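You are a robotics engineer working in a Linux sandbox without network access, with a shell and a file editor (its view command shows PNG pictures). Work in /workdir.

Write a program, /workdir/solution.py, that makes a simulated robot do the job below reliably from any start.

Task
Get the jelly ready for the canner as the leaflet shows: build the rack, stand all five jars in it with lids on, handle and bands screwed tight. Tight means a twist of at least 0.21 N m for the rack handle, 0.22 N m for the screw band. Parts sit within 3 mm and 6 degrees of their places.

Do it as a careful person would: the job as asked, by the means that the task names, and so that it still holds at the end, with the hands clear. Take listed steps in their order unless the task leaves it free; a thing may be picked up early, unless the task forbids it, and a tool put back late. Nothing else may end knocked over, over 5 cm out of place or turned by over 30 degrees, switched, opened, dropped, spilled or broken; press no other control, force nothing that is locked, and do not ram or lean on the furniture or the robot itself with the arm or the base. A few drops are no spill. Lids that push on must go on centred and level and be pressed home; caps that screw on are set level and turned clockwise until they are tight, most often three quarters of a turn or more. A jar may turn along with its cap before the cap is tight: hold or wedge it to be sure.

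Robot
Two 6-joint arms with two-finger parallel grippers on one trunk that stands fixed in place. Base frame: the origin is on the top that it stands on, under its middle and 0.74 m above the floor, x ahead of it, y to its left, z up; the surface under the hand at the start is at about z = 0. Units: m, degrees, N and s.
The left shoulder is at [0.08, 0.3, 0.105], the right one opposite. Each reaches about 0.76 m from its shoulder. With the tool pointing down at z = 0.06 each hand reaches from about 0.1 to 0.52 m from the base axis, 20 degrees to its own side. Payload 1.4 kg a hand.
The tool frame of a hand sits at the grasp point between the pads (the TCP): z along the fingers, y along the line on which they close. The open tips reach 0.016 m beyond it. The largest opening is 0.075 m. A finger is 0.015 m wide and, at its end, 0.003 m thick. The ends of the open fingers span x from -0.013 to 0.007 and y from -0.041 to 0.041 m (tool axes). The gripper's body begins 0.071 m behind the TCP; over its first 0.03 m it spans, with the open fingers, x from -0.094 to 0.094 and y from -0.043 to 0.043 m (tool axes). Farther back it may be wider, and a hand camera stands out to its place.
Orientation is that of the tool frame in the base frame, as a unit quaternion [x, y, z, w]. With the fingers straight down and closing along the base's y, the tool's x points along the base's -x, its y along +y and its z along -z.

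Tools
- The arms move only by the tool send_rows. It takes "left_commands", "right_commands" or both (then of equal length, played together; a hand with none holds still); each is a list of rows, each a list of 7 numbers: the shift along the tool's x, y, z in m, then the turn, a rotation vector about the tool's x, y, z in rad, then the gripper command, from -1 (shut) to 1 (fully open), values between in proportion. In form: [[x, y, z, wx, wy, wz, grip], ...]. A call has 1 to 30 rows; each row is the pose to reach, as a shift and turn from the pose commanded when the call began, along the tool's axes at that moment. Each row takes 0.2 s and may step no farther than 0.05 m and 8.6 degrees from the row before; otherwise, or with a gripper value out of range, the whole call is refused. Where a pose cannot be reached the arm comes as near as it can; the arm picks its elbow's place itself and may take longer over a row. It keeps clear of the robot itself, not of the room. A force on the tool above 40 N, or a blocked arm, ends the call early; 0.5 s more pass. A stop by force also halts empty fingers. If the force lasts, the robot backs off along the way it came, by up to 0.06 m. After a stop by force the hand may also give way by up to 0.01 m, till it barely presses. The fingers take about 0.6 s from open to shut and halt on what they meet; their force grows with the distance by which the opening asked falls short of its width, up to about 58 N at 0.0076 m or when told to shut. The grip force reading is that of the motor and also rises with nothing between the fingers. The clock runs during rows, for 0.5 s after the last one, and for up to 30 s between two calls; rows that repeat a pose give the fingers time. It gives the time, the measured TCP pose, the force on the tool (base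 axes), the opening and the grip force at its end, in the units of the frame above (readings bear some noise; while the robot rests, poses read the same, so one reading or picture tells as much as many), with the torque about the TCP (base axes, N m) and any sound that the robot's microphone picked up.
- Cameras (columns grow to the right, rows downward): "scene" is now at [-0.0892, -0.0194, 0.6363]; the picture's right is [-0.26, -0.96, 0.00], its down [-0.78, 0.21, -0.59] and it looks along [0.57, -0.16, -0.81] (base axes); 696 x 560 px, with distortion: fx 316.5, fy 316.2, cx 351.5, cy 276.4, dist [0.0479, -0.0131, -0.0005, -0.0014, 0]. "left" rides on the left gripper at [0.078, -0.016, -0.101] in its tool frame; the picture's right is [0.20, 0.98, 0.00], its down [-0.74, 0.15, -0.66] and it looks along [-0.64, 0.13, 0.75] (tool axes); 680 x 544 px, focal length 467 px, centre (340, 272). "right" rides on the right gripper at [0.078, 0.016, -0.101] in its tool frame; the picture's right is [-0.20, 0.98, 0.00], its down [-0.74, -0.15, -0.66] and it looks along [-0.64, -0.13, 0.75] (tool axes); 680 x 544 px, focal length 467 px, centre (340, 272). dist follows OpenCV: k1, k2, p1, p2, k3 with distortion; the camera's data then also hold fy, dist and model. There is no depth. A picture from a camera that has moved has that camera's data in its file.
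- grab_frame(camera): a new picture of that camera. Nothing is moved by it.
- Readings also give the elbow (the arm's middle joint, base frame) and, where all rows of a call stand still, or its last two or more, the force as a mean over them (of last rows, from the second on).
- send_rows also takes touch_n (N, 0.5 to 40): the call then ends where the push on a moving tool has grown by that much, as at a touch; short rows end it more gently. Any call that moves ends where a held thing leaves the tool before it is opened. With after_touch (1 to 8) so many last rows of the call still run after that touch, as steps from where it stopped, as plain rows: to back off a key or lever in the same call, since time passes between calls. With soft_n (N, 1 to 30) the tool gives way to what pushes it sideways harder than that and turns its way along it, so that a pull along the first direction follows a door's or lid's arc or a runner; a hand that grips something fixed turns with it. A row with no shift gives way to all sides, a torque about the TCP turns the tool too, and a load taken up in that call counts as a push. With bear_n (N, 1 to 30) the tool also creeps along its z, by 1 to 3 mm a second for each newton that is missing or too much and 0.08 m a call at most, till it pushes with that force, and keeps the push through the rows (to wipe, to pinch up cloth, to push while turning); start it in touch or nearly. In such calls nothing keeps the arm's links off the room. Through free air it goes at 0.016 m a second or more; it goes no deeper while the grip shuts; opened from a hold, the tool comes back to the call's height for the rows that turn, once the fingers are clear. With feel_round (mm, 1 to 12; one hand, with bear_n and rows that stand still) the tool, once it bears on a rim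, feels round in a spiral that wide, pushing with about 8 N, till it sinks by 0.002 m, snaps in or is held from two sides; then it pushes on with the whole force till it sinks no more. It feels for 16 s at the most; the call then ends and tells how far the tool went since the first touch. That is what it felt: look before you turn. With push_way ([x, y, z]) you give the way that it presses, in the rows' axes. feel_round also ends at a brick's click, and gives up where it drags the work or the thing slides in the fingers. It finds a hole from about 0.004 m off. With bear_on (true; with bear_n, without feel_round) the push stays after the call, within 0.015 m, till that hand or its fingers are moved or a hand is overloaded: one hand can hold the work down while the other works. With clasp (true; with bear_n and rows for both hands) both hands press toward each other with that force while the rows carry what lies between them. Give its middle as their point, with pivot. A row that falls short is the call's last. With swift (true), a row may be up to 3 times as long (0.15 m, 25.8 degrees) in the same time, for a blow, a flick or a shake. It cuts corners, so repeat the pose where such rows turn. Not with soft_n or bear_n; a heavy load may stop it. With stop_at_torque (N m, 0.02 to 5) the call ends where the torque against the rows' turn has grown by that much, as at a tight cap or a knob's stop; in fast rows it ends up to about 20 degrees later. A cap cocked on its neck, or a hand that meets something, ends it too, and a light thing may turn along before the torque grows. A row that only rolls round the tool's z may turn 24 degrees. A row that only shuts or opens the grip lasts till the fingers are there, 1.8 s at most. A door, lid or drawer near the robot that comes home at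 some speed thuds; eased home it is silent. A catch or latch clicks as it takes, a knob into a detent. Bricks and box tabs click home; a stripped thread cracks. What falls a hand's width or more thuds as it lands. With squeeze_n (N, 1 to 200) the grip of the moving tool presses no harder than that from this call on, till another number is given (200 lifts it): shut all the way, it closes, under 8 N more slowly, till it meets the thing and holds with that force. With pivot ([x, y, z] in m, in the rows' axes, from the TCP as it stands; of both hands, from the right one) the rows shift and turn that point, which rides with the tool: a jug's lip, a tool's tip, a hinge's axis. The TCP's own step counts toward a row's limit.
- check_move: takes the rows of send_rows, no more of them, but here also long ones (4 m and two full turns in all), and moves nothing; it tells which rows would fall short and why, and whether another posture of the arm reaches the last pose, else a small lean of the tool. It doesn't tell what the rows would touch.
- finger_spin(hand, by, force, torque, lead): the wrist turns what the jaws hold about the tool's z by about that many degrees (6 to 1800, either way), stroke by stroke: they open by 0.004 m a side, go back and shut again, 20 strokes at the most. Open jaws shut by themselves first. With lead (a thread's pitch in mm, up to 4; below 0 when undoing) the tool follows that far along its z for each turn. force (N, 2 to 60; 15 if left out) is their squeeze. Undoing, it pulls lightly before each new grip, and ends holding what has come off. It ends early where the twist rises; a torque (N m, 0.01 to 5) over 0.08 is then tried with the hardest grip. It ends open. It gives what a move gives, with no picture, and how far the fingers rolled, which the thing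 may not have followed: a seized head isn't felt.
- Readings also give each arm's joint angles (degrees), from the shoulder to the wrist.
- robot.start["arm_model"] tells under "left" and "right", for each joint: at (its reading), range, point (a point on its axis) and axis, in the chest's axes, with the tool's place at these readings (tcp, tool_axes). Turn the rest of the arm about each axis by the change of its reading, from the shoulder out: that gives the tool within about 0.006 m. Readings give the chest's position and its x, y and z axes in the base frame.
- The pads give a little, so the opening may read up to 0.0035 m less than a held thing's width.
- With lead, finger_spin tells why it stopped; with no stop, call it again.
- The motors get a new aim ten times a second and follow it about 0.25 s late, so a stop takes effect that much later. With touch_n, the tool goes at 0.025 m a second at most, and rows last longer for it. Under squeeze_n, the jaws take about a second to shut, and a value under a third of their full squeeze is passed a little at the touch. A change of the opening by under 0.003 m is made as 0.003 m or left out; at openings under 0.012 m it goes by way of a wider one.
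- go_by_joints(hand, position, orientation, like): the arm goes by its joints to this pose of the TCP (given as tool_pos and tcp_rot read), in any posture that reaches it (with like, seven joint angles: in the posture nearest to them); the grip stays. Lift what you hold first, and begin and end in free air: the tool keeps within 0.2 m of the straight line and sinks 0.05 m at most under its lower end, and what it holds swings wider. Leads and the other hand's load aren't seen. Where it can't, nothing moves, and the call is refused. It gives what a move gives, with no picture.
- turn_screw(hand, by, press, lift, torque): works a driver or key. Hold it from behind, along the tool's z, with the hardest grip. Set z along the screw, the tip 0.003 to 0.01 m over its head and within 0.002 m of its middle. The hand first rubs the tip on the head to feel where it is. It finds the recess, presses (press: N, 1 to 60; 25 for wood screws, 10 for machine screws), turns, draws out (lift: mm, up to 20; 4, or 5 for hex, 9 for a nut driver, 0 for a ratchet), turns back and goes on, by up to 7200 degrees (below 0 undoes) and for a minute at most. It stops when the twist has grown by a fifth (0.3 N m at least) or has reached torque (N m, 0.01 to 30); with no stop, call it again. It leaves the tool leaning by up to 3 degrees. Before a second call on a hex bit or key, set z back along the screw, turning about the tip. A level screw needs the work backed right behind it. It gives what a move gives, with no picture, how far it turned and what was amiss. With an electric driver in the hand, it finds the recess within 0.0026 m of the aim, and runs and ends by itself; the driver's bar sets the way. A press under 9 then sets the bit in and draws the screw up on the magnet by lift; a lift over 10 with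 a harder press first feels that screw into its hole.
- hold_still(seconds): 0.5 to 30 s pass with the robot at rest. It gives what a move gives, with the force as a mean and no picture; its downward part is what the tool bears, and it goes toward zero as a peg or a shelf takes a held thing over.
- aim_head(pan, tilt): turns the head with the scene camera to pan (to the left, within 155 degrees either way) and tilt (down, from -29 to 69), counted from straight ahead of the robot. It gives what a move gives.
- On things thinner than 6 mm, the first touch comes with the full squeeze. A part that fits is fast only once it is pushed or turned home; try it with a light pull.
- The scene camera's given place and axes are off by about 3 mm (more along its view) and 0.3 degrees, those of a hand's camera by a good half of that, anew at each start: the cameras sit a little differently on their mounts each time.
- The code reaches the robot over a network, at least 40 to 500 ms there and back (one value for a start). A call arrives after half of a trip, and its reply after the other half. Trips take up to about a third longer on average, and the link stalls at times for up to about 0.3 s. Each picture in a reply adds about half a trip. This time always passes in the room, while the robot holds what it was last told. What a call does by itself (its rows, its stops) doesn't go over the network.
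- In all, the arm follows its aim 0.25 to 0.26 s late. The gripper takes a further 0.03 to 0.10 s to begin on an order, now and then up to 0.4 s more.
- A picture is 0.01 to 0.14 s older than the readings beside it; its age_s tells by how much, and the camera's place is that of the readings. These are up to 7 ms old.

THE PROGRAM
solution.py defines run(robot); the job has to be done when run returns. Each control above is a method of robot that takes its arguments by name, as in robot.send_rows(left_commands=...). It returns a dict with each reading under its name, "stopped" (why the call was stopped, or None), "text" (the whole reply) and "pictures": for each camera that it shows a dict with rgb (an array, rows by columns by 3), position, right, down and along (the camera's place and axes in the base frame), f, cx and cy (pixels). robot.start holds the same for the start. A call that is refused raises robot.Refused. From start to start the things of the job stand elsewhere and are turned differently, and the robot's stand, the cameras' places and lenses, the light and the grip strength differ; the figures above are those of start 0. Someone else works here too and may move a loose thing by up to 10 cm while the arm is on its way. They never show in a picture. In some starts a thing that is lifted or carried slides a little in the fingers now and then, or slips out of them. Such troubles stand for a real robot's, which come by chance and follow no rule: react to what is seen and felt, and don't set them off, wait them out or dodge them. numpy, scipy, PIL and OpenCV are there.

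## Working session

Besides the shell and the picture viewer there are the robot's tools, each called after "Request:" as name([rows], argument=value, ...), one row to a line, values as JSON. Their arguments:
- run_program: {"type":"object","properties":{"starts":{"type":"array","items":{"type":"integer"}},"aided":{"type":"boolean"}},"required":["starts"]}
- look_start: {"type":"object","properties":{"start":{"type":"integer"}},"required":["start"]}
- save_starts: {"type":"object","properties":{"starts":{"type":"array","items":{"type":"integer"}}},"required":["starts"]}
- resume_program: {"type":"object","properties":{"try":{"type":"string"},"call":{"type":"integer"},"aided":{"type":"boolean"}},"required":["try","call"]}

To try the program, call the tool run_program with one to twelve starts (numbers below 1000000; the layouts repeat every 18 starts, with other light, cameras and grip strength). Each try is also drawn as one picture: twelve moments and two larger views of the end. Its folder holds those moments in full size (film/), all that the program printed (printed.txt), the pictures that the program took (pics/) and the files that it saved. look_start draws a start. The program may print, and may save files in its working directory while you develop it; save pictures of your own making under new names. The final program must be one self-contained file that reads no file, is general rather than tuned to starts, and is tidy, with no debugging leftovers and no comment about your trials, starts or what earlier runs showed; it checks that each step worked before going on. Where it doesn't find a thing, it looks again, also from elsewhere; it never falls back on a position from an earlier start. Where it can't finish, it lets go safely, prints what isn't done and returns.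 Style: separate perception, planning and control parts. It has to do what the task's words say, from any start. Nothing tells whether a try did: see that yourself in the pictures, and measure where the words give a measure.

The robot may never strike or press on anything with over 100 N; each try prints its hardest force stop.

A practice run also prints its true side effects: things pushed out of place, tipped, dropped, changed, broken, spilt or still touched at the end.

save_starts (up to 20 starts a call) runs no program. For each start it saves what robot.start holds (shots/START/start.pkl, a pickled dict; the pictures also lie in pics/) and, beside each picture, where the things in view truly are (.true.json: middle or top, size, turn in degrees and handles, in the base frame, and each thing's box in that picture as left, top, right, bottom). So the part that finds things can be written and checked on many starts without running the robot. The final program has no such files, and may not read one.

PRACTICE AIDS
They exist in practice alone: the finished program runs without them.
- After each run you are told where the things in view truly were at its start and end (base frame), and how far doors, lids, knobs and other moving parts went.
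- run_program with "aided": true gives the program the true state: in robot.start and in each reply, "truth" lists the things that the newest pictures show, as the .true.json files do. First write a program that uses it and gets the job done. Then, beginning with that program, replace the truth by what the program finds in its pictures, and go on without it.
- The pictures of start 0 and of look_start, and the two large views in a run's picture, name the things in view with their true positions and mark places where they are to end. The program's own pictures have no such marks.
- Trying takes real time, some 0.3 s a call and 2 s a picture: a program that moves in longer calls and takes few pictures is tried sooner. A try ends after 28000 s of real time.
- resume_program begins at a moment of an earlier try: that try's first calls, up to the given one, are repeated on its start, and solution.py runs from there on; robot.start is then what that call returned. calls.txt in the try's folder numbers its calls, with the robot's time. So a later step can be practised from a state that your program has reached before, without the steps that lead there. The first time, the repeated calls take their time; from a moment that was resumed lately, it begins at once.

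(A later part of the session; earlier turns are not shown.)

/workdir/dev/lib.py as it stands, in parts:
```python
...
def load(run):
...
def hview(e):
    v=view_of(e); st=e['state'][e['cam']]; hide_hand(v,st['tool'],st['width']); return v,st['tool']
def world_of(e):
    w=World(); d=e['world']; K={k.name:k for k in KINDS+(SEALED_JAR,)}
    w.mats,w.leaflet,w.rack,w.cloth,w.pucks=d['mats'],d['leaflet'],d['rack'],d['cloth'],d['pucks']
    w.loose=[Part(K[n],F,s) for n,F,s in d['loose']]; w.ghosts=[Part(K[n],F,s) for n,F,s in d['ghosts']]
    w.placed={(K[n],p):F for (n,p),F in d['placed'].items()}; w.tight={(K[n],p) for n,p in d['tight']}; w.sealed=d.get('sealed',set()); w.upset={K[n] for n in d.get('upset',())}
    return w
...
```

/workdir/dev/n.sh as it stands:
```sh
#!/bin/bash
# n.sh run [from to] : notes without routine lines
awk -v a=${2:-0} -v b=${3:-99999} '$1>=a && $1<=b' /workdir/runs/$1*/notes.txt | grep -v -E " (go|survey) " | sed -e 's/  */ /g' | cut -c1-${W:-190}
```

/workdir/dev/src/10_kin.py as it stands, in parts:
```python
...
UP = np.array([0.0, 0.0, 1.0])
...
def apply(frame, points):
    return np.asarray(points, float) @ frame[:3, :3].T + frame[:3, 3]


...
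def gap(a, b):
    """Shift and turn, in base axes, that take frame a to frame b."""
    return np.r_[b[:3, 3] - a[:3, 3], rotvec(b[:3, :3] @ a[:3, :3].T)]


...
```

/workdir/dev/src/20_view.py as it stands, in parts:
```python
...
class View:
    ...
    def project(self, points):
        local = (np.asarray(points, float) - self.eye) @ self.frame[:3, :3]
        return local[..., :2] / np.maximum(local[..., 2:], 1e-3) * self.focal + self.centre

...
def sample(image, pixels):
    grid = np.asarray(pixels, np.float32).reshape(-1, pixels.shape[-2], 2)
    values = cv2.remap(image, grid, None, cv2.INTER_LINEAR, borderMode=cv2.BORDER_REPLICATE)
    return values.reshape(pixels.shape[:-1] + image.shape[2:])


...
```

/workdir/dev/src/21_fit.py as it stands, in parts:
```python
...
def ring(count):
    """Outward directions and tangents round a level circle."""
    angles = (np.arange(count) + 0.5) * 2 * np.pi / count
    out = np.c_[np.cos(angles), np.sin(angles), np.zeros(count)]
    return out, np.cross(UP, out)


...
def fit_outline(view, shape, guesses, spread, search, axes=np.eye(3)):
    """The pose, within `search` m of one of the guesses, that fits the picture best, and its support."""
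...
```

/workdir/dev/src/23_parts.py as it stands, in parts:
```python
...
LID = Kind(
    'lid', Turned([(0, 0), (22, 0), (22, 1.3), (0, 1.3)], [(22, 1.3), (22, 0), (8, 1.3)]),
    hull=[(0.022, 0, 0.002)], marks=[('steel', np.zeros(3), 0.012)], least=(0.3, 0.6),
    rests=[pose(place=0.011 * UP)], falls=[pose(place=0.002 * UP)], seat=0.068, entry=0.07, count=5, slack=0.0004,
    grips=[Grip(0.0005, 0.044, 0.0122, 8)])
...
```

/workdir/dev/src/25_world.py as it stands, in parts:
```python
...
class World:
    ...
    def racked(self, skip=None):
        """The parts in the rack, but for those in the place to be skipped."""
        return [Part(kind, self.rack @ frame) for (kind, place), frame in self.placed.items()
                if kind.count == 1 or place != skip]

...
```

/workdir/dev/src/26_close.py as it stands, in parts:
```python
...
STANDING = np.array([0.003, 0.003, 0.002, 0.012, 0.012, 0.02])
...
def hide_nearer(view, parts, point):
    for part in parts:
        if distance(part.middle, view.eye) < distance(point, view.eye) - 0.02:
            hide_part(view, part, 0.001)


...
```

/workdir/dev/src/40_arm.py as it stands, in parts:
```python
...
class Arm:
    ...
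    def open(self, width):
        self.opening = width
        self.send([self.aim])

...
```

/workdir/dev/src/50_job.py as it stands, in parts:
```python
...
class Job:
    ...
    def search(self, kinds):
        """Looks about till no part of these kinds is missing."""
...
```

View /workdir/tmp/o.png

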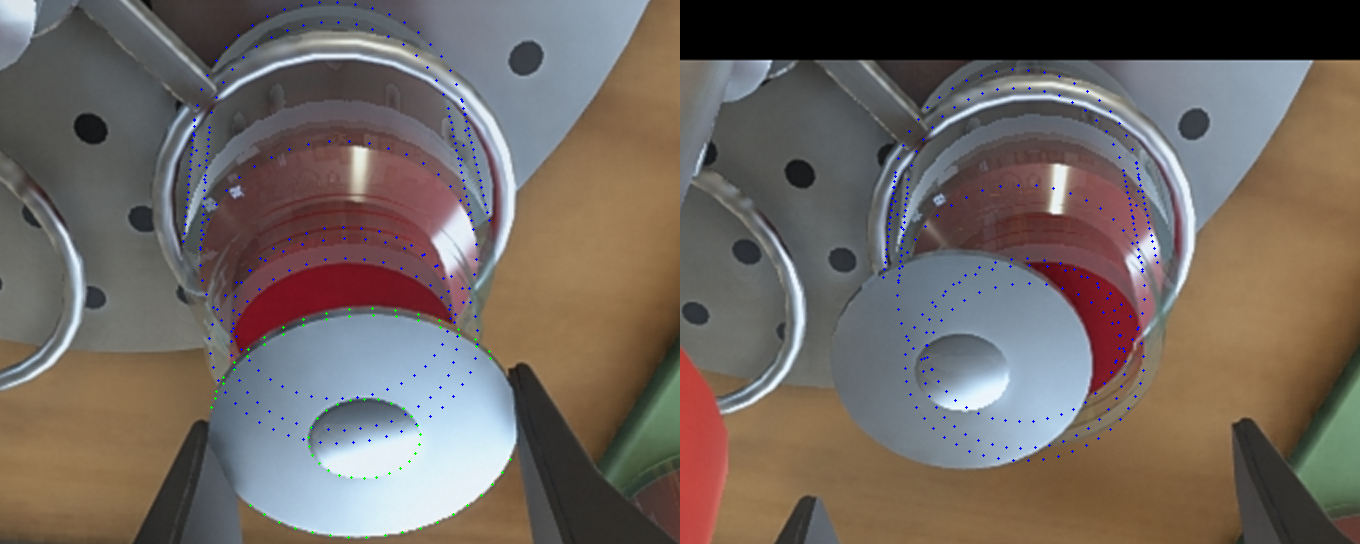

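```bash
cd /workdir; grep -lE "SEATED lid.*z6[45] y-?[0-9]+ t[456]" runs/039*/notes.txt; r=$(grep -lE "SEATED lid.*z6[45] y-?[0-9]+ t[456]" runs/039*/notes.txt | head -1 | cut -d/ -f2); W=130 dev/n.sh $r 805 995 | grep -vE "locate|trim" | head -50;  grep calibrated runs/$r/notes.txt | cut -c1-200
```

```text
runs/039_start35/notes.txt
 809 #454 p98 shut width=42.60 miss=(-0.3 -1.5 -0.5|-0.3 -0.1 -0.1) moved=(1.1 0.9 -1.1|0.3 -0.1 0.1)
 815 #458 p99 in hand lid fit=0.90 moved=(1.2 -0.1 -0.5|-0.4 -1.2 0.1)
 815 #458 p99 racked fit=0.67 moved=(-0.5 3.2 -0.4|0.4 -0.3 -0.0)
 815 #458 p99 aim miss=(0.7 4.3 0.0|-0.8 0.5 0.1)
 816 #460 p100 in hand lid fit=0.90 moved=(-0.1 -0.0 0.2|-0.2 -0.2 0.0)
 816 #460 p100 racked fit=0.68 moved=(0.1 0.6 -1.4|0.5 -0.2 0.0)
 816 #460 p100 aim miss=(-0.5 1.5 0.0|-0.3 -0.2 -0.0)
 825 #465 p100 lowered sunk=-2.31 off=[0.27 0.07] T[lid +6,+2 z72 y-117 t1]
 829 #469 p101 racked fit=0.54 moved=(-0.5 1.3 0.2|0.1 0.0 0.0)
 829 #469 p101 SEATED lid place=1 off=(-0.6 1.3 0.2|0.1 0.0 0.0) T[lid +5,+4 z64 y-112 t6] T[jel +7,-0 z6 y77 t0]
 829 #470 p102 HOP lid right grip0 lean30 from (323,166,19.0 t0) to 3 (287,-169,68.0 t0) cost 0.9 q[ 61 42 -20 -53 0 1]
 838 #476 p104 shut width=42.60 miss=(0.6 -1.0 -0.4|0.1 -0.0 0.0) moved=(1.3 2.4 1.0|0.3 -0.3 0.0)
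 847 #480 p105 in hand lid fit=0.79 moved=(0.5 -0.1 -0.8|-0.5 -1.2 0.3)
 847 #480 p105 racked fit=0.61 moved=(-0.0 4.5 3.6|-0.1 -0.2 -0.0)
 847 #480 p105 aim miss=(2.0 4.1 -0.0|-1.7 1.4 -0.1)
 848 #482 p106 in hand lid fit=0.77 moved=(0.2 0.0 -0.4|0.0 0.1 -0.0)
 848 #482 p106 racked fit=0.56 moved=(0.2 0.3 2.7|-0.1 -0.2 0.0)
 848 #482 p106 aim miss=(2.1 1.1 -0.0|0.2 0.2 -0.0)
 856 #486 p106 lowered sunk=-1.42 off=[2.4 2.5] T[lid +12,+4 z71 y-114 t1]
 859 #490 p107 racked fit=0.48 moved=(3.7 1.4 3.7|0.0 -0.1 -0.0)
 859 #490 p107 SEATED lid place=3 off=(3.6 1.6 3.7|0.0 -0.1 -0.0) T[lid +12,+2 z65 y-113 t4] T[jel +9,-0 z6 y-98 t0]
 859 #490 p107 SETBACK the lid doesn't sit well check_seat:2377 < install:2357 < attempt:2498
 869 #494 p108 HOP lid left grip0 lean30 from (398,79,19.0 t0) to 2 (291,-88,68.0 t0) cost 0.9 q[-34 14 23 -67 -2 -3]
 884 #501 p110 shut width=42.30 miss=(-0.7 -0.6 -0.3|-0.0 0.1 0.0) moved=(3.3 -2.0 1.6|-0.5 -0.6 0.0)
 890 #505 p111 in hand lid fit=0.59 moved=(-0.6 0.3 -0.4|-0.3 0.4 0.2)
 890 #505 p111 in hand lid fit=0.59 moved=(-0.6 0.3 -0.4|-0.3 0.5 0.2)
 890 #505 p111 racked fit=0.62 moved=(1.8 1.6 1.8|-0.2 -0.1 0.0)
 890 #505 p111 aim miss=(0.6 2.3 -0.0|-0.3 -0.1 -0.0)
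 898 #509 p111 lowered sunk=-2.26 off=[0.43 -1.44] T[lid +5,-0 z71 y-100 t0]
 901 #513 p112 racked fit=0.77 moved=(2.0 0.6 0.8|0.0 -0.1 -0.0)
 901 #513 p112 SEATED lid place=2 off=(2.0 0.7 0.8|0.0 -0.1 -0.0) T[lid +7,+2 z66 y-101 t0] T[jel +6,+1 z6 y-174 t0]
 901 #514 p113 HOP lid right grip0 lean40 from (248,254,19.0 t0) to 4 (359,-195,68.0 t0) cost 2.2 q[ 71 46 -21 -65 1 1]
 929 #524 p115 shut width=42.60 miss=(0.4 0.6 0.6|0.1 -0.2 -0.0) moved=(1.5 1.5 1.5|0.4 -0.2 -0.1)
 938 #528 p116 in hand lid fit=0.64 moved=(-0.4 -0.3 -1.0|-0.2 -2.4 0.2)
 938 #528 p116 racked fit=0.64 moved=(0.1 -1.3 1.8|-0.1 0.1 0.0)
 938 #528 p116 aim miss=(0.5 -1.8 0.0|-2.4 1.0 -0.1)
 940 #530 p117 in hand lid fit=0.68 moved=(0.5 -0.1 -0.7|-0.1 0.1 0.1)
 940 #530 p117 racked fit=0.60 moved=(-0.3 0.7 1.5|-0.1 0.2 -0.0)
 940 #530 p117 aim miss=(0.8 1.6 0.0|-0.2 -0.3 0.1)
 953 #538 p117 lowered sunk=3.50 off=[0.47 0.14] T[lid +8,+1 z65 y-92 t5]
 956 #542 p118 racked fit=0.43 moved=(1.5 0.4 0.9|-0.1 0.0 0.0)
 956 #542 p118 SEATED lid place=4 off=(1.5 0.5 0.9|-0.1 0.0 0.0) T[lid +8,+1 z65 y-92 t5] T[jel +10,+4 z6 y116 t0]
 956 #543 p119 HOP lid right grip0 lean-10 from (291,-163,68.0 t0) to 0 (408,-134,68.0 t0) cost 3.9 q[ 15 -4 31 -28 -10 98]
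 969 #550 p121 shut width=42.90 miss=(-0.1 1.0 -1.3|0.0 0.1 -0.1) moved=(-2.8 -0.7 -2.6|-0.2 0.9 0.0)
 976 #554 p122 in hand lid fit=0.41 moved=(4.1 -0.3 2.5|-0.0 -3.6 -0.0)
 976 #554 p122 in hand lid fit=0.74 moved=(-0.1 -0.2 1.1|-0.3 16.7 -0.0)
 976 #554 p122 racked fit=0.60 moved=(-1.1 -0.6 0.1|0.1 0.2 -0.0)
 976 #554 p122 aim miss=(-1.8 -1.2 -0.0|-12.0 -11.5 0.5)
 978 #556 p123 in hand lid fit=0.67 moved=(-0.2 -0.1 0.4|-0.3 -0.5 0.0)
 978 #556 p123 racked fit=0.69 moved=(2.3 0.5 -0.8|0.1 -0.5 -0.0)
   75 #39 p15 calibrated errors=[0.4 0.5 0.4 0.1 0.5 0.4 0.6 1.0 1.1 0.8 2.8 0.8 1.1 1.7] moved=[-6.0 -3.2] T[pla +6,+1 z0 y-90 t0]
```

```bash
cd /workdir; grep -c " wring " runs/039*/notes.txt | grep -v ":0"; for r in $(grep -l " wring " runs/039*/notes.txt | head -2); do echo $r; awk '/LIFT/{f=1} f' $r | grep -vE " (go|survey) " | sed -e 's/  */ /g' | cut -c1-170 | awk '/wring/{n++; if(n%3) next} {print}' | head -32; done; grep -hE "SEATED divider" runs/039*/notes.txt | sed -e 's/  */ /g' | cut -d' ' -f1,2,8- | cut -c1-130
```

```text
runs/039_start28/notes.txt:61
runs/039_start32/notes.txt:45
runs/039_start35/notes.txt:57
runs/039_start48/notes.txt:94
runs/039_start28/notes.txt
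 1474 #776 p181 LIFT right lean=10 q=[30.1 26.8 -7.9 -28.8 0.6 3.6] (200,-60,80.0 t50)
 1480 #779 p182 locate sealed jar fit=0.66 (396,-102,8.4 t0) moved=(-1.0 2.0 2.4|0.4 -0.2 0.0) T[jel +5,+3 z6 y93 t0]
 1484 #781 p182 shut width=48.70 miss=(0.3 -0.8 1.4|0.1 -0.2 -0.2) moved=(-0.3 0.4 -0.4|-0.1 0.0 0.1)
 1493 #785 p183 in hand sealed jar fit=0.77 moved=(-0.5 0.4 0.8|-0.2 -0.9 0.0)
 1506 #789 p184 carried fit=0.66 moved=(1.3 -1.8 0.1|-0.2 0.5 0.6)
 1508 #791 p185 carried fit=0.68 moved=(-0.7 0.4 0.0|-0.5 0.3 0.5)
 1513 #793 p185 shut width=51.00 miss=(0.5 1.2 -0.1|0.2 -0.0 -0.2) moved=(-0.4 -0.7 0.4|-0.2 0.2 0.1)
 1516 #796 p185 wring deg=9.00 felt=[0.10 0.10] idle=[-0.01 -0.03] force=[-1.7 -1.5 -1.5 -0.4 2.6 -0.2] w=[48.6 51.0] T[ban -80,+99 z0 y126 t0] T[jel +5,+2 z57 y104 t50]
 1519 #799 p185 wring deg=18.00 felt=[0.11 0.09] idle=[-0.01 -0.03] force=[-1.1 -0.2 -1.5 -0.1 2.2 -0.1] w=[48.6 51.0] T[ban -80,+99 z0 y126 t0] T[jel +5,+2 z57 y104 t50]
 1522 #802 p185 wring deg=27.00 felt=[0.10 0.06] idle=[-0.01 -0.03] force=[-3.7 0.8 -1.6 -0.2 1.4 -0.1] w=[48.6 51.0] T[ban -80,+99 z0 y126 t0] T[jel +5,+2 z56 y104 t50]
 1531 #809 p185 wring deg=3.00 felt=[0.15 0.04] idle=[-0.03 0.01] force=[-1.80 0.70 0.00 -0.80 1.50 0.20] w=[48.2 51.0] T[ban -86,+100 z0 y126 t0] T[jel +0,+3 z57 y104 t5
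 1534 #812 p185 wring deg=12.00 felt=[0.17 0.11] idle=[-0.03 0.01] force=[-3.4 0.6 -0.2 -0.4 2.1 0.1] w=[48.0 51.0] T[ban -86,+100 z0 y126 t0] T[jel +0,+3 z56 y104 t50]
 1537 #815 p185 wring deg=21.00 felt=[0.23 0.10] idle=[-0.03 0.01] force=[-0.10 1.60 -1.40 -0.50 1.70 1.00] w=[48.0 51.0] T[ban -86,+100 z0 y126 t0] T[jel +0,+3 z56 y104 
 1540 #818 p185 wring deg=30.00 felt=[0.30 0.17] idle=[-0.03 0.01] force=[1.6 -1.2 -0.8 1.4 3.6 0.6] w=[47.9 51.0] T[ban -86,+100 z0 y126 t0] T[jel +0,+3 z56 y104 t50]
 1550 #825 p185 wring deg=6.00 felt=[0.42 0.26] idle=[-0.09 0.03] force=[-2.4 -0.3 0.4 -0.3 1.3 0.9] w=[47.5 51.0] T[ban -90,+102 z0 y126 t0] T[jel -4,+4 z57 y104 t50]
 1577 #837 p186 in hand sealed jar fit=0.34 moved=(8.5 1.9 2.0|-1.3 5.0 0.3)
 1577 #837 p186 in hand sealed jar fit=0.50 moved=(8.4 0.0 8.3|0.1 -0.1 -0.0)
 1577 #837 p186 rack fit=0.58 moved=(-0.8 2.6 0.5|0.1 0.1 0.8)
 1577 #837 p186 aim miss=(2.7 5.7 0.0|-1.0 1.6 0.8)
 1580 #839 p187 in hand sealed jar fit=0.65 moved=(3.5 1.8 -2.4|-1.6 2.6 0.3)
 1580 #839 p187 rack fit=0.62 moved=(-0.3 0.7 -0.0|-0.0 0.0 0.1)
 1580 #839 p187 aim miss=(3.5 2.9 -0.0|0.2 -3.2 0.2)
 1584 #841 p188 in hand sealed jar fit=0.68 moved=(0.0 0.2 -0.1|-0.2 -0.0 0.0)
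 1584 #841 p188 rack fit=0.67 moved=(0.8 -0.3 0.7|0.0 0.0 0.0)
 1584 #841 p188 aim miss=(1.8 1.0 -0.0|-0.2 0.0 0.2)
 1591 #844 p188 trim n=3 miss=[0.22 0.04]
 1594 #845 p188 lowered sunk=9.98 off=[-1.27 -0.91] T[jel +3,+3 z24 y110 t2]
 1598 #847 p188 slid above=0.24
 1602 #851 p189 rack fit=0.45 moved=(-0.3 -0.2 -0.4|0.0 0.4 -0.1)
 1602 #851 p189 racked fit=0.53 moved=(0.5 0.3 -0.5|0.1 0.0 -0.0)
 1602 #851 p189 SEATED sealed jar place=0 off=(0.4 -0.3 -0.5|0.1 -0.1 -0.0) T[jel +6,+3 z6 y110 t0] T[pla -20,-59 z0 y-94 t0]
 1714 #904 p213 HOP band right grip0 lean10 from (216,-358,8.0 t0) to 4 (439,-167,62.0 t0) cost 1.0 q[-22 -20 53 -43 3 18]
runs/039_start32/notes.txt
 1207 #602 p156 LIFT right lean=0 q=[44.4 26.5 -6.6 -19.8 -0.0 -12.9] (200,-120,80.0 t50)
 1211 #604 p157 locate sealed jar fit=0.70 (312,-67,8.8 t1) moved=(-1.4 -1.4 2.8|0.8 -0.4 -0.0) T[jel +6,+3 z6 y9 t0]
 1215 #606 p157 shut width=48.60 miss=(0.2 0.3 1.2|-0.0 -0.1 0.1) moved=(-0.3 0.2 0.0|0.1 0.1 -0.0)
 1224 #610 p158 in hand sealed jar fit=0.77 moved=(-1.9 -0.1 0.5|-0.1 -1.0 -0.0)
 1237 #614 p159 carried fit=0.36 moved=(1.3 3.9 5.5|0.2 0.2 0.1)
 1239 #616 p160 carried fit=0.39 moved=(3.3 1.6 -0.6|0.1 0.2 0.2)
 1243 #618 p160 shut width=51.20 miss=(1.0 0.1 -1.0|0.3 0.1 0.3) moved=(0.6 -1.2 0.8|-0.1 -0.1 0.1)
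 1245 #621 p160 wring deg=9.00 felt=[0.12 0.09] idle=[-0.08 0.05] force=[-0.3 0.0 -1.6 -0.7 2.5 1.1] w=[48.6 51.2] T[ban -4,+224 z-2 y-127 t14] T[jel +7,+3 z50 y2 t49]
 1248 #624 p160 wring deg=18.00 felt=[0.15 0.07] idle=[-0.08 0.05] force=[-0.5 1.1 -0.6 -0.1 2.1 0.6] w=[48.6 51.2] T[ban -4,+224 z-2 y-127 t14] T[jel +8,+3 z50 y2 t49]
 1251 #627 p160 wring deg=27.00 felt=[0.19 0.08] idle=[-0.08 0.05] force=[-0.5 -0.5 0.5 -0.8 2.3 0.4] w=[48.6 51.2] T[ban -4,+224 z-2 y-127 t14] T[jel +8,+3 z50 y2 t50]
 1260 #634 p160 wring deg=3.00 felt=[0.10 0.03] idle=[-0.10 0.01] force=[0.6 1.0 -0.2 -0.6 2.5 -0.3] w=[48.4 51.2] T[ban -6,+224 z-2 y-127 t14] T[jel +5,+3 z50 y1 t49]
 1263 #637 p160 wring deg=12.00 felt=[0.22 0.05] idle=[-0.10 0.01] force=[-2.6 -0.1 0.5 -0.4 1.9 0.8] w=[48.4 51.2] T[ban -6,+224 z-2 y-127 t14] T[jel +5,+3 z50 y1 t49]
 1266 #640 p160 wring deg=21.00 felt=[0.36 0.11] idle=[-0.10 0.01] force=[0.20 0.20 0.20 -1.30 1.30 0.00] w=[47.6 51.2] T[ban -6,+224 z-2 y-127 t14] T[jel +4,+2 z49 y0 t4
 1268 #643 p160 wring deg=30.00 felt=[0.61 0.40] idle=[-0.10 0.01] force=[-0.70 -1.10 -0.40 0.40 1.90 -0.10] w=[47.6 51.2] T[ban -6,+224 z-2 y-127 t14] T[jel +2,+2 z49 y0
 1294 #654 p161 in hand sealed jar fit=0.71 moved=(5.9 -1.0 2.4|0.9 0.9 0.0)
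 1294 #654 p161 rack fit=0.53 moved=(0.6 1.0 -0.4|0.2 0.0 0.1)
 1294 #654 p161 aim miss=(1.8 4.3 0.0|0.6 0.4 0.1)
 1296 #656 p162 in hand sealed jar fit=0.70 moved=(0.1 0.1 -0.1|-0.1 0.0 -0.0)
 1296 #656 p162 rack fit=0.51 moved=(-0.7 -0.2 -0.4|0.2 0.1 0.1)
 1296 #656 p162 aim miss=(-0.6 -1.8 -0.0|-0.1 -0.2 -0.1)
 1304 #660 p162 trim n=4 miss=[-0.33 -0.31]
 1307 #661 p162 lowered sunk=9.82 off=[-1.67 -0.38] T[jel +5,+2 z23 y36 t3]
 1310 #663 p162 slid above=1.63
 1314 #667 p163 rack fit=0.54 moved=(-1.5 1.1 0.7|0.0 -0.2 -0.1)
 1314 #667 p163 racked fit=0.61 moved=(-0.1 -0.0 1.1|0.1 0.0 0.0)
 1314 #667 p163 SEATED sealed jar place=2 off=(-0.1 -0.1 1.1|0.1 0.1 0.0) T[jel +7,+2 z6 y33 t0] T[pla +41,-55 z0 y176 t0]
 1314 #668 p164 HOP band right grip0 lean10 from (196,94,8.0 t0) to 1 (391,-70,62.0 t0) cost 0.8 q[ 71 35 -9 -36 0 1]
 1319 #670 p165 locate band fit=0.81 (202,103,10.1 t15) moved=(5.1 9.0 2.1|1.5 -14.8 4.0) T[ban +1,-2 z-2 y-127 t14]
 1322 #672 p166 locate band fit=0.82 (200,101,11.6 t14) moved=(-1.3 -1.2 1.5|-0.5 0.5 -1.7) T[ban +2,-1 z-2 y-127 t14]
 1326 #674 p166 shut width=48.90 miss=(-0.7 -0.9 1.4|0.3 -0.1 0.0) moved=(0.3 0.2 0.1|0.1 0.0 -0.1)
 1332 #678 p167 in hand band fit=0.85 moved=(0.3 -0.2 0.4|0.4 -0.3 -0.1)
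 1332 #678 p167 racked fit=0.64 moved=(2.2 -2.2 -0.2|0.1 -0.1 -0.0)
 180 off=(0.2 0.2 0.1|-0.3 -0.2 -0.8) T[div +2,+0 z32 y-65 t0] T[pla -3,-3 z0 y8 t0]
 540 off=(-0.2 1.3 1.0|0.3 -0.2 -1.1) T[div +2,+1 z32 y-73 t0] T[pla -4,-1 z0 y0 t0]
 226 off=(-0.2 -0.1 -0.3|-0.1 0.3 0.3) T[div +3,-1 z32 y-89 t0] T[pla -3,-1 z0 y-161 t0]
 595 off=(-0.7 -0.6 1.0|0.1 0.1 -0.6) T[div +2,-4 z32 y-96 t0] T[pla -4,-3 z0 y-167 t0]
 296 off=(0.1 0.2 1.1|-0.0 -0.2 -0.1) T[div -2,+10 z32 y-9 t0] T[pla -3,+3 z0 y-80 t0]
 168 off=(-0.0 0.5 1.4|0.0 -0.1 -0.5) T[div +8,+10 z32 y-21 t0] T[pla +6,+4 z0 y-93 t0]
 463 off=(0.4 0.8 0.8|-0.1 -0.3 -0.7) T[div +7,+10 z32 y-22 t0] T[pla +5,+4 z0 y-93 t0]
 161 off=(0.1 0.2 1.4|-0.1 -0.2 0.3) T[div +11,+9 z32 y-37 t0] T[pla +7,+4 z0 y178 t0]
 392 off=(0.3 0.0 0.5|0.1 -0.4 0.5) T[div +10,+7 z32 y-40 t0] T[pla +5,+2 z0 y176 t0]
 172 off=(0.5 0.2 0.3|-0.3 -0.4 0.0) T[div +9,+10 z32 y-18 t0] T[pla +7,+4 z0 y-90 t0]
 470 off=(1.0 0.8 0.0|0.2 -0.4 -0.0) T[div +9,+8 z32 y-20 t0] T[pla +6,+1 z0 y-92 t0]
 192 off=(0.3 -0.4 1.3|0.0 -0.1 0.5) T[div +4,+8 z32 y-17 t0] T[pla +2,+2 z0 y-90 t0]
 520 off=(-0.3 0.7 1.1|0.1 -0.1 0.2) T[div -1,+8 z32 y-18 t0] T[pla -3,+2 z0 y-90 t0]
```

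```bash
cd /workdir; cat > tmp/a2.py <<'E'
exec(open('/workdir/dev/lib.py').read())
import re
for run in sorted(glob.glob('runs/039*')+glob.glob('runs/040*')):
    L=[l for l in open(run+'/notes.txt') if 'SEATED lid' in l]
    if not L: continue
    log,P=load(os.path.basename(run)+'/../'+os.path.basename(run)) if 0 else load(os.path.basename(run))
    for l in L:
        pn=int(re.search(r' p(\d+) ',l)[1]); place=int(re.search(r'place=(\d)',l)[1])
        if pn>=len(P): continue
        e=P[pn]; v,tool=hview(e); w=world_of(e)
        if (LID,place) not in w.placed: continue
        G=w.rack@w.placed[LID,place]; hide_nearer(v,w.racked(place),G[:3,3])
        F,f=fit_outline(v,LID.shape,[G],STANDING,.007)
        F2,f2=fit_outline(v,LID.shape,[F,G],(.004,.004,.002,.08,.08,.001),.015)
        px=v.project(apply(F2,ring(12)[0]*.013+.0013*UP)); c=np.median(sample(v.rgb.astype(np.float32),px),0)
        print(run[5:],pn,'%.2f %.2f tilt %.1f'%(f,f2,np.degrees(np.arccos(F2[2,2]))),(gap(G,F2)[:3]*1e3).round(1),'%.2f'%np.log(c[0]/c[1]),' '.join(re.findall(r'T\[.*?\]',l)))
E
python3 tmp/a2.py
```

```text
039_start19 103 0.79 0.80 tilt 0.5 [-0.8 -0.6 -0.4] -0.12 T[lid -3,-1 z66 y-97 t0] T[jel -3,-1 z6 y61 t0]
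039_start19 116 0.89 0.90 tilt 0.3 [1.9 3.1 0.6] -0.06 T[lid -3,-1 z66 y-178 t0] T[jel -4,-1 z6 y142 t0]
039_start19 124 0.77 0.78 tilt 0.8 [0.5 2.  0. ] -0.07 T[lid -4,-1 z66 y-161 t0] T[jel -4,-0 z6 y141 t0]
039_start19 129 0.79 0.81 tilt 0.3 [ 0.8 -0.9 -1.4] -0.01 T[lid -2,-2 z66 y-174 t0] T[jel -2,-2 z6 y-146 t0]
039_start19 144 0.85 0.84 tilt 0.4 [ 0.5  1.5 -0. ] -0.09 T[lid -3,-1 z66 y7 t0] T[jel -3,-2 z6 y45 t0]
039_start19 149 0.35 0.39 tilt 0.9 [ 3.4 -2.1 -1. ] -0.00 T[lid +1,-9 z63 y-152 t10] T[jel -5,-4 z6 y141 t0]
039_start19 155 0.76 0.77 tilt 0.7 [0.4 1.4 1. ] -0.07 T[lid -4,-2 z66 y-131 t0] T[jel -4,-1 z6 y138 t0]
039_start28 92 0.86 0.87 tilt 0.5 [ 0.   1.5 -1.4] -0.01 T[lid +7,+4 z66 y-171 t0] T[jel +7,+4 z6 y-63 t0]
039_start28 97 0.79 0.80 tilt 0.4 [ 0.4  0.1 -0.3] -0.01 T[lid +5,+3 z66 y-95 t0] T[jel +5,+3 z6 y148 t0]
039_start28 104 0.86 0.87 tilt 0.1 [ 1.4 -0.1 -0.7] -0.01 T[lid +7,+2 z66 y-140 t0] T[jel +8,+3 z6 y-124 t0]
039_start28 118 0.68 0.69 tilt 0.5 [-0.1 -0.2 -0.9] 0.04 T[lid +5,+4 z66 y-163 t0] T[jel +6,+4 z6 y97 t0]
039_start28 124 0.65 0.67 tilt 0.5 [ 0.4 -1.3  0.1] 0.09 T[lid +4,+3 z66 y146 t0] T[jel +5,+2 z6 y-90 t0]
039_start32 132 0.87 0.87 tilt 0.3 [ 0.8 -0.3 -0.2] -0.01 T[lid +4,+4 z66 y-113 t0] T[jel +4,+4 z6 y-152 t0]
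039_start32 138 0.76 0.76 tilt 0.4 [1.5 0.  0.8] -0.00 T[lid +8,+3 z66 y-135 t0] T[jel +7,+3 z6 y-157 t0]
039_start32 143 0.56 0.56 tilt 0.8 [ 0.4 -0.4  0.1] 0.10 T[lid +3,+3 z66 y-112 t0] T[jel +3,+4 z6 y45 t0]
039_start35 101 0.54 0.79 tilt 4.7 [-0.3  1.3 -0.1] -0.00 T[lid +5,+4 z64 y-112 t6] T[jel +7,-0 z6 y77 t0]
039_start35 107 0.48 0.88 tilt 4.5 [3.7 1.4 3.2] -0.02 T[lid +12,+2 z65 y-113 t4] T[jel +9,-0 z6 y-98 t0]
039_start35 112 0.77 0.76 tilt 0.2 [2.1 0.5 0.7] -0.00 T[lid +7,+2 z66 y-101 t0] T[jel +6,+1 z6 y-174 t0]
039_start35 118 0.43 0.68 tilt 4.1 [ 0.9 -1.3  0.4] 0.01 T[lid +8,+1 z65 y-92 t5] T[jel +10,+4 z6 y116 t0]
039_start35 124 0.46 0.68 tilt 4.0 [-1.2  2.2 -0.8] 0.01 T[lid +6,+7 z65 y-87 t4] T[jel +7,+4 z6 y125 t0]
039_start48 92 0.82 0.84 tilt 0.6 [ 1.7  0.3 -0.1] -0.00 T[lid +0,+3 z66 y-171 t0] T[jel +0,+3 z6 y179 t0]
039_start48 97 0.77 0.77 tilt 0.2 [-0.1  1.6 -1.5] 0.04 T[lid -3,+4 z66 y-140 t0] T[jel -2,+4 z6 y-93 t0]
039_start48 102 0.73 0.79 tilt 0.9 [-0.6 -0.  -2.3] -0.03 T[lid -3,+2 z66 y-63 t0] T[jel -3,+2 z6 y-18 t0]
039_start48 109 0.62 0.75 tilt 1.8 [-0.8 -0.4 -1.6] -0.01 T[lid -1,+2 z66 y-2 t0] T[jel -1,+3 z6 y-132 t0]
039_start48 115 0.78 0.78 tilt 0.7 [ 1.4  0.4 -0.2] -0.00 T[lid -2,+4 z66 y139 t0] T[jel -2,+4 z6 y-151 t0]
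040_start0 48 0.80 0.80 tilt 0.4 [-2.   3.7 -1.7] -0.00 T[lid -2,+4 z66 y-76 t0] T[jel -2,+3 z6 y-167 t0]
040_start0 55 0.79 0.81 tilt 0.3 [ 0.6 -1.   2.3] 0.05 T[lid -1,+1 z70 y-155 t0] T[jel -1,+1 z6 y-167 t0]
040_start10 54 0.81 0.81 tilt 0.1 [-1.  -0.7 -0.2] -0.00 T[lid -4,-1 z66 y-97 t0] T[jel -3,-1 z6 y-155 t0]
040_start11 64 0.76 0.76 tilt 1.8 [-1.7  2.1 -1.3] 0.03 T[lid -1,+2 z66 y-105 t0] T[jel -1,+1 z6 y57 t0]
040_start12 66 0.76 0.78 tilt 1.8 [ 1.2  1.5 -0.5] 0.05 T[lid +3,-0 z66 y133 t0] T[jel +2,-0 z6 y33 t0]
040_start14 43 0.15 0.83 tilt 0.8 [  0. -11.   1.] -0.11 T[lid -3,-11 z68 y-133 t0] T[jel -7,+2 z6 y79 t0]
040_start14 58 0.62 0.67 tilt 0.6 [ 6.4 -4.2  4.5] 0.00 T[lid +6,-1 z72 y-135 t0] T[jel -1,+1 z6 y79 t0]
040_start2 44 0.79 0.79 tilt 0.2 [-0.7 -1.3 -1.1] -0.00 T[lid -1,-3 z66 y-21 t0] T[jel -2,-2 z6 y-160 t0]
040_start4 52 0.85 0.85 tilt 0.2 [ 2.4 -0.5 -0.2] -0.06 T[lid +1,+0 z66 y-124 t0] T[jel +2,+0 z6 y151 t0]
040_start5 50 0.80 0.82 tilt 0.1 [-1.3  0.9 -0.9] -0.03 T[lid -3,-0 z66 y-81 t0] T[jel -2,-0 z6 y114 t0]
040_start7 49 0.81 0.81 tilt 0.4 [-0.1 -0.8 -1.3] 0.02 T[lid -3,-0 z66 y-44 t0] T[jel -3,-1 z6 y95 t0]
040_start8 54 0.80 0.81 tilt 0.6 [-0.7 -1.6 -1.2] -0.03 T[lid -5,+0 z66 y-12 t0] T[jel -5,+1 z6 y-160 t0]
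```

```bash
cd /workdir; for s in 0 2 4 5 7 8 10 11 12 14; do echo "== $s"; grep -E "TRIAL|END" runs/040_start$s/notes.txt | sed -e 's/  */ /g' | awk '{printf "%s %s %s %s %s %s|", $3,$6,$7,$8,$9,$12$13} END{print ""}' | sed -e 's/tilt=/t/g; s/s1=//g; s/s2=//g; s/lid0=/L/g; s/band=//g' | cut -c1-900; done
```

```text
== 0
p61 t15 -2.12 -2.12 L0 (0,0)|p64 t6 -4.19 -4.19 L0 (0,0)|p66 t10 -4.67 -4.67 L0 (0,0)|p68 t0 -6.43 -6.43 L0 (0,0)|p71 t15 -0.03 1.28 L0 (0,0)|p73 t6 -2.58 -2.58 L0 (0,0)|p76 t10 -1.16 1.37 L0 (0,0)|p78 t0 -4.16 -4.16 L0 (0,0)|p80 t15 -2.34 -2.34 L0 (0,0)|p82 t6 -2.75 -2.75 L0 (0,0)|p84 t10 -1.21 1.29 L0 (0,0)|p86 t0 -4.36 -4.36 L0 (0,0)|p89 t15 -2.83 -2.83 L0 (0,0)|p91 t6 2.36 4.26 L0 (0,0)|
== 2
p49 t15 1.85 3.63 L0 (0,0)|
== 4
p57 t6 4.23 5.09 L0 (0,0)|p59 t10 3.12 5.21 L0 (0,0)|
== 5
p55 t10 2.24 4.22 L0 (62,2)|
== 7
p55 t10 -2.37 -2.37 L0 (-2,17)|p58 t0 4.04 4.04 L0 (-2,17)|p60 t15 2.07 4.14 L0 (-2,17)|p63 t6 4.29 5.73 L0 (-2,17)|
== 8
p59 t10 1.36 3.94 L0 (62,1)|
== 10
p59 t6 -2.86 -2.86 L0 (67,5)|p61 t10 3.40 4.86 L0 (62,2)|
== 11
p69 t15 2.17 -1.57 L0 (8,0)|p72 t6 1.22 4.17 L0 (8,0)|p74 t10 0.87 -0.33 L0 (8,0)|p76 t0 4.14 4.14 L0 (8,0)|p78 t15 2.31 -0.21 L0 (8,0)|p80 t6 4.59 4.84 L0 (8,0)|p82 t10 0.96 0.16 L0 (8,0)|p84 t0 -0.72 -0.72 L0 (8,0)|p86 t15 3.14 5.50 L0 (8,0)|
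== 12
p72 t6 -3.18 -3.18 L0 (69,5)|p74 t10 0.23 3.28 L0 (65,0)|p76 t0 -0.40 -0.40 L0 (69,0)|p78 t15 1.58 2.66 L0 (65,1)|p80 t6 0.01 -0.78 L0 (69,1)|p82 t10 0.81 3.95 L0 (65,0)|p84 t0 -0.89 -0.89 L0 (69,0)|p86 t15 2.83 1.20 L0 (66,4)|p89 t6 0.72 3.30 L0 (62,2)|p92 t10 1.44 -0.78 L0 (69,0)|p94 t0 4.01 4.01 L0 (62,1)|
== 14
```

```bash
cd /workdir; for r in 040_start15 040_start10; do W=140 dev/n.sh $r 150 520 | grep -E "turned on|lowered.*han|SEATED handle|SETBACK|HOP handle|SOUND" | head -22; echo; done; grep -hE "SOUND|stopped|slipped" runs/039*/notes.txt runs/040*/notes.txt | cut -c1-150 | head -30
```

```text
 180 #100 p27 HOP handle right grip0 lean20 from (479,-335,7.7 t2) to 0 (322,53,46.0 t0) cost 0.4 q[ -6 23 -10 -33 0 5]
 212 #119 p30 lowered sunk=3.23 off=[-0.56 -0.44] T[han -1,+3 z53 y-11 t1]
 216 #122 p31 turned on foot=[2.5 3.6 -2.1] T[han +2,+6 z53 y-81 t1]
 239 #137 p33 lowered sunk=2.55 off=[-1.36 -1.14] T[han -1,+0 z53 y-11 t1]
 242 #140 p34 turned on foot=[-0.2 3.9 -2.9] T[han -1,+6 z52 y-81 t1]
 260 #150 p35 lowered sunk=3.65 off=[-1.59 -0.38] T[han +0,-0 z53 y-12 t1]
 264 #153 p36 turned on foot=[0.0 1.8 -3.3] T[han +0,+4 z53 y-81 t1]
 268 #157 p37 SEATED handle place=0 off=None T[han -41,-56 z-3 y23 t112] T[pla +0,+3 z0 y-107 t0]

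 190 #107 p31 HOP handle right grip0 lean10 from (220,-141,0.0 t0) to 0 (382,-160,46.0 t0) cost 0.2 q[ 45 -10 28 -28 -1 -5]
 220 #124 p34 lowered sunk=2.42 off=[-1.12 -0.36] T[han -3,+0 z52 y-138 t1]
 223 #127 p35 turned on foot=[-2.0 3.9 -1.9] T[han -3,+4 z53 y153 t1]
 244 #140 p36 lowered sunk=2.45 off=[-1.21 -0.11] T[han -2,-0 z53 y-137 t1]
 248 #143 p37 turned on foot=[1.8 2.7 -1.6] T[han +0,+2 z53 y153 t1]
 265 #153 p38 lowered sunk=2.14 off=[-0.62 -0.42] T[han -2,-1 z53 y-135 t1]
 269 #156 p39 turned on foot=[0.5 2.4 -1.8] T[han -1,+2 z53 y155 t1]
 288 #167 p40 lowered sunk=3.38 off=[-1.20 0.25] T[han -2,+0 z51 y-138 t0]
 291 #170 p41 turned on foot=[-0.31 0.18 -1.87] T[han -2,+0 z51 y153 t0]
 295 #174 p42 SEATED handle place=0 off=(-1.0 0.2 1.3|0.1 -0.0 0.0) T[han -1,+0 z51 y153 t0] T[pla -1,+0 z0 y-93 t0]
 438 #262 p66 SETBACK the band or its place doesn't show aim_at:2126 < trials:2650 < patched:2679 < install:2380 < attempt:2522
 477 #279 p69 SETBACK the band is not where it was take:2034 < install:2375 < attempt:2522
 515 #301 p77 SETBACK the band or its place doesn't show aim_at:2126 < trials:2650 < patched:2679 < install:2380 < attempt:2522

  628 #300 p63 stopped stopped in row 1 (right hand): the held thing left the tool; the commanded pose is now the measured one force=[0.20 0.50 -0.60]
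  630 #302 p63 SETBACK the right arm was stopped: stopped in row 1 (right hand): the held thing left the tool; the commanded pose is now the measured 
 1063 #498 p102 stopped stopped in row 3 (right hand): the force on the tool changed by as much as was asked; the commanded pose now lies on the row's
  536 #292 p59 stopped stopped in row 8 (left hand): the held thing left the tool; the commanded pose is now the measured one force=[1.80 -1.60 0.90] 
  538 #294 p59 SETBACK the left arm was stopped: stopped in row 8 (left hand): the held thing left the tool; the commanded pose is now the measured on
 1488 #780 p180 stopped stopped in row 1 (right hand): the held thing left the tool; the commanded pose is now the measured one force=[-0.30 -0.20 0.6
 1489 #782 p180 SETBACK the right arm was stopped: stopped in row 1 (right hand): the held thing left the tool; the commanded pose is now the measured
 1574 #806 p185 stopped stopped in row 11 (right hand): the held thing left the tool; the commanded pose is now the measured one force=[0.20 0.90 0.20
 1576 #808 p185 SETBACK the right arm was stopped: stopped in row 11 (right hand): the held thing left the tool; the commanded pose is now the measure
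 1918 #1067 p198 stopped stopped in row 1 (right hand): the held thing left the tool; the commanded pose is now the measured one force=[2.7 0.2 -0.1] 
 1920 #1069 p198 SETBACK the right arm was stopped: stopped in row 1 (right hand): the held thing left the tool; the commanded pose is now the measure
  407 #246 p65 stopped stopped in row 1 (right hand): the force on the tool passed its limit at 42 N (the readings are from after the stop); the comma
  408 #248 p65 SETBACK the right arm was stopped: stopped in row 1 (right hand): the force on the tool passed its limit at 42 N (the readings are from
  505 #308 p83 stopped stopped in row 20 (right hand): the force on the tool passed its limit at 49 N (the readings are from after the stop); the comm
  506 #310 p83 SETBACK the right arm was stopped: stopped in row 20 (right hand): the force on the tool passed its limit at 49 N (the readings are fro
  513 #314 p84 stopped stopped in row 5 (right hand): the force on the tool passed its limit at 46 N (the readings are from after the stop); the comma
  514 #316 p84 SETBACK the right arm was stopped: stopped in row 5 (right hand): the force on the tool passed its limit at 46 N (the readings are from
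```

```bash
cd /workdir; ls -d runs/039*; cut -c1-210 runs/039_start21/notes.txt | grep -vE " go " | head -40; grep -B3 -m1 "no room to set" runs/040_start2/notes.txt | cut -c1-200; grep -B3 -m1 "no room to set" runs/040_start4/notes.txt | cut -c1-200
```

```text
runs/039_start18
runs/039_start19
runs/039_start21
runs/039_start27
runs/039_start28
runs/039_start32
runs/039_start35
runs/039_start48
   16 #5 p1 survey j(397,471) j(397,560) j(490,467) j(503,565) j(469,380) b(162,-198) b(153,4) b(117,-79) b(169,369) h(483,-234) d(401,-126) l(320,470) l(395,380) l(321,558) l(392,34) l(246,559)
   75 #37 p15 calibrated errors=[0.55 0.70 0.79 1.78 0.12 0.52 1.35 0.64 0.51 0.53 1.40 0.39 0.68 0.79] moved=[2.9 -3.7] T[pla +0,+1 z0 y-97 t0]
   75 #38 p16 survey j(397,471) j(397,560) j(490,467) j(503,565) j(469,380) b(162,-198) b(153,4) b(117,-79) b(169,369) b(46,470) h(483,-234) d(401,-126) l(320,470) l(395,380) l(321,558) l(392,34) l(246,559)
   80 #40 p17 survey j(397,471) j(397,560) j(490,467) j(503,565) j(469,380) b(162,-198) b(153,4) b(117,-79) b(169,369) b(46,470) h(483,-234) d(401,-126) l(320,470) l(395,380) l(321,558) l(392,34) l(246,559) s(3
   80 #41 p18 HOP spacer left grip0 lean10 from (318,446,8.0 t0) to 0 (369,189,6.0 t0) cost 3.5 q[ 31   9  25 -40  -7 -48]
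   86 #43 p19 locate spacer fit=0.36 (313,453,18.5 t90) moved=(-5.4 7.5 10.5|0.6 90.1 -0.6) T[spa +72,-413 z-4 y7 t90]
   86 #43 p19 SETBACK the spacer is not where it was take:2010 < install:2351 < attempt:2498
   93 #47 p21 survey j(397,471) j(397,560) j(490,467) j(469,380) j(503,565) b(162,-198) b(153,4) b(117,-79) b(169,369) b(46,470) h(483,-234) d(401,-126) l(320,470) l(395,380) l(321,558) l(392,34) l(246,559)
   98 #49 p22 survey j(397,471) j(397,560) j(490,467) j(469,380) j(503,565) b(162,-198) b(153,4) b(117,-79) b(169,369) b(46,470) h(483,-234) d(401,-126) l(320,470) l(395,380) l(321,558) l(392,34) l(246,559) s_(
   98 #49 p22 SETBACK no spacer is within reach install:2347 < attempt:2498
  110 #53 p24 plate n=53 moved=(1.2 1.5 0.2|0.1 -0.1 0.0)
  118 #56 p26 survey j(397,471) j(397,560) j(490,467) j(469,380) j(503,565) b(162,-198) b(153,4) b(117,-79) b(169,369) b(46,470) h(483,-234) d(401,-126) l(320,470) l(395,380) l(321,558) l(392,34) l(246,559)
  122 #58 p27 survey j(397,471) j(397,560) j(490,467) j(469,380) j(503,565) b(162,-198) b(153,4) b(117,-79) b(169,369) b(46,470) h(483,-234) d(401,-126) l(320,470) l(395,380) l(321,558) l(392,34) l(246,559) s_(
  122 #58 p27 SETBACK no spacer is within reach install:2347 < attempt:2498
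  127 #61 p29 survey j(397,471) j(397,560) j(490,467) j(469,380) j(503,565) b(162,-198) b(153,4) b(117,-79) b(169,369) b(46,470) h(483,-234) d(401,-126) l(320,470) l(395,380) l(321,558) l(392,34) l(246,559)
  132 #63 p30 survey j(397,471) j(397,560) j(490,467) j(469,380) j(503,565) b(162,-198) b(153,4) b(117,-79) b(169,369) b(46,470) h(483,-234) d(401,-126) l(320,470) l(395,380) l(321,558) l(392,34) l(246,559) s_(
  132 #63 p30 SETBACK no spacer is within reach install:2347 < attempt:2498
  144 #67 p32 plate n=53 moved=(-0.1 0.2 0.5|0.1 -0.1 0.0)
  152 #70 p34 survey j(397,471) j(397,560) j(490,467) j(469,380) j(503,565) b(162,-198) b(153,4) b(117,-79) b(169,369) b(46,470) h(483,-234) d(401,-126) l(320,470) l(395,380) l(321,558) l(392,34) l(246,559)
  156 #72 p35 survey j(397,471) j(397,560) j(490,467) j(469,380) j(503,565) b(162,-198) b(153,4) b(117,-79) b(169,369) b(46,470) h(483,-234) d(401,-126) l(320,470) l(395,380) l(321,558) l(392,34) l(246,559)
  164 #75 p36 survey j(397,471) j(397,560) j(490,467) j(469,380) j(503,565) b(162,-198) b(153,4) b(117,-79) b(169,369) b(46,470) h(483,-234) d(401,-126) l(320,470) l(395,380) l(321,558) l(392,34) l(246,559)
  169 #78 p37 survey j(397,471) j(397,560) j(490,467) j(469,380) j(503,565) b(162,-198) b(153,4) b(117,-79) b(169,369) b(46,470) h(483,-234) d(401,-126) l(320,470) l(395,380) l(321,558) l(392,34) l(246,559)
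  172 #80 p38 survey j(397,471) j(397,560) j(490,467) j(469,380) j(503,565) b(162,-198) b(153,4) b(117,-79) b(169,369) b(46,470) h(483,-234) d(401,-126) l(320,470) l(395,380) l(321,558) l(392,34) l(246,559)
  175 #82 p39 survey j(397,471) j(397,560) j(490,467) j(469,380) j(503,565) b(162,-198) b(153,4) b(117,-79) b(169,369) b(46,470) h(483,-234) d(401,-126) l(320,470) l(395,380) l(321,558) l(392,34) l(246,559)
  181 #84 p40 survey j(397,471) j(397,560) j(490,467) j(469,380) j(503,565) b(162,-198) b(153,4) b(117,-79) b(169,369) b(46,470) h(483,-234) d(401,-126) l(320,470) l(395,380) l(321,558) l(392,34) l(246,559) s(3
  181 #84 p40 HOP spacer left grip0 lean-0 from (333,459,8.0 t0) to 0 (370,191,6.0 t0) cost 7.7 q[ 28  21  10 -31   0  18]
  189 #86 p41 locate spacer fit=0.29 (328,463,7.9 t0) moved=(-4.7 4.7 -0.1|-0.0 0.2 0.0) T[spa +70,-423 z-4 y7 t90]
  189 #86 p41 SETBACK the spacer is not where it was take:2010 < install:2351 < attempt:2498
  197 #91 p43 survey j(397,471) j(397,560) j(490,467) j(469,380) j(503,565) b(162,-198) b(153,4) b(117,-79) b(169,369) b(46,470) h(483,-234) d(401,-126) l(320,470) l(395,380) l(321,558) l(392,34) l(246,559)
  202 #93 p44 survey j(397,471) j(397,560) j(490,467) j(469,380) j(503,565) b(162,-198) b(153,4) b(117,-79) b(169,369) b(46,470) h(483,-234) d(401,-126) l(320,470) l(395,380) l(321,558) l(392,34) l(246,559)
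  210 #96 p45 survey j(397,471) j(397,560) j(490,467) j(469,380) j(503,565) b(162,-198) b(153,4) b(117,-79) b(169,369) b(46,470) h(483,-234) d(401,-126) l(320,470) l(395,380) l(321,558) l(392,34) l(246,559)
  216 #99 p46 survey j(397,471) j(397,560) j(490,467) j(469,380) j(503,565) b(162,-198) b(153,4) b(117,-79) b(169,369) b(46,470) h(483,-234) d(401,-126) l(320,470) l(395,380) l(321,558) l(392,34) l(246,559)
  218 #101 p47 survey j(397,471) j(397,560) j(490,467) j(469,380) j(503,565) b(162,-198) b(153,4) b(117,-79) b(169,369) b(46,470) h(483,-234) d(401,-126) l(320,470) l(395,380) l(321,558) l(392,34) l(246,559) s(
  218 #101 p47 HOP spacer left grip0 lean-10 from (330,282,0.0 t0) to 0 (370,191,6.0 t0) cost 0.8 q[ -3  23  13 -25   1  -3]
  226 #103 p48 locate spacer fit=0.38 (354,266,10.5 t90) moved=(24.0 -16.6 10.5|-88.7 -14.9 -0.7) T[spa +46,-238 z-4 y7 t90]
  226 #103 p48 SETBACK the spacer is not where it was take:2010 < install:2351 < attempt:2498
  242 #109 p50 plate n=54 moved=(0.0 -0.4 0.2|0.0 -0.1 -0.0)
  451 #241 p63 in hand band fit=0.76 moved=(0.1 -0.0 -0.1|0.0 0.1 -0.0)
  451 #241 p63 racked fit=0.21 moved=(5.4 -0.4 -0.3|-0.0 0.0 -0.0)
  451 #241 p63 SETBACK the band or its place doesn't show aim_at:2126 < trials:2650 < patched:2679 < install:2380 < attempt:2522
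  453 #242 p63 SETBACK no room to set the band down recover:2515 < attempt:2522
  397 #243 p65 in hand band fit=0.55 moved=(-0.7 -0.4 -5.4|-0.4 7.8 -0.0)
  407 #246 p65 stopped stopped in row 1 (right hand): the force on the tool passed its limit at 42 N (the readings are from after the stop); the commanded pose is now the measured one force=[-0.30 0.3
  408 #248 p65 SETBACK the right arm was stopped: stopped in row 1 (right hand): the force on the tool passed its limit at 42 N (the readings are from after the stop); the commanded pose is now the me
  410 #249 p65 SETBACK no room to set the band down recover:2515 < attempt:2522
```

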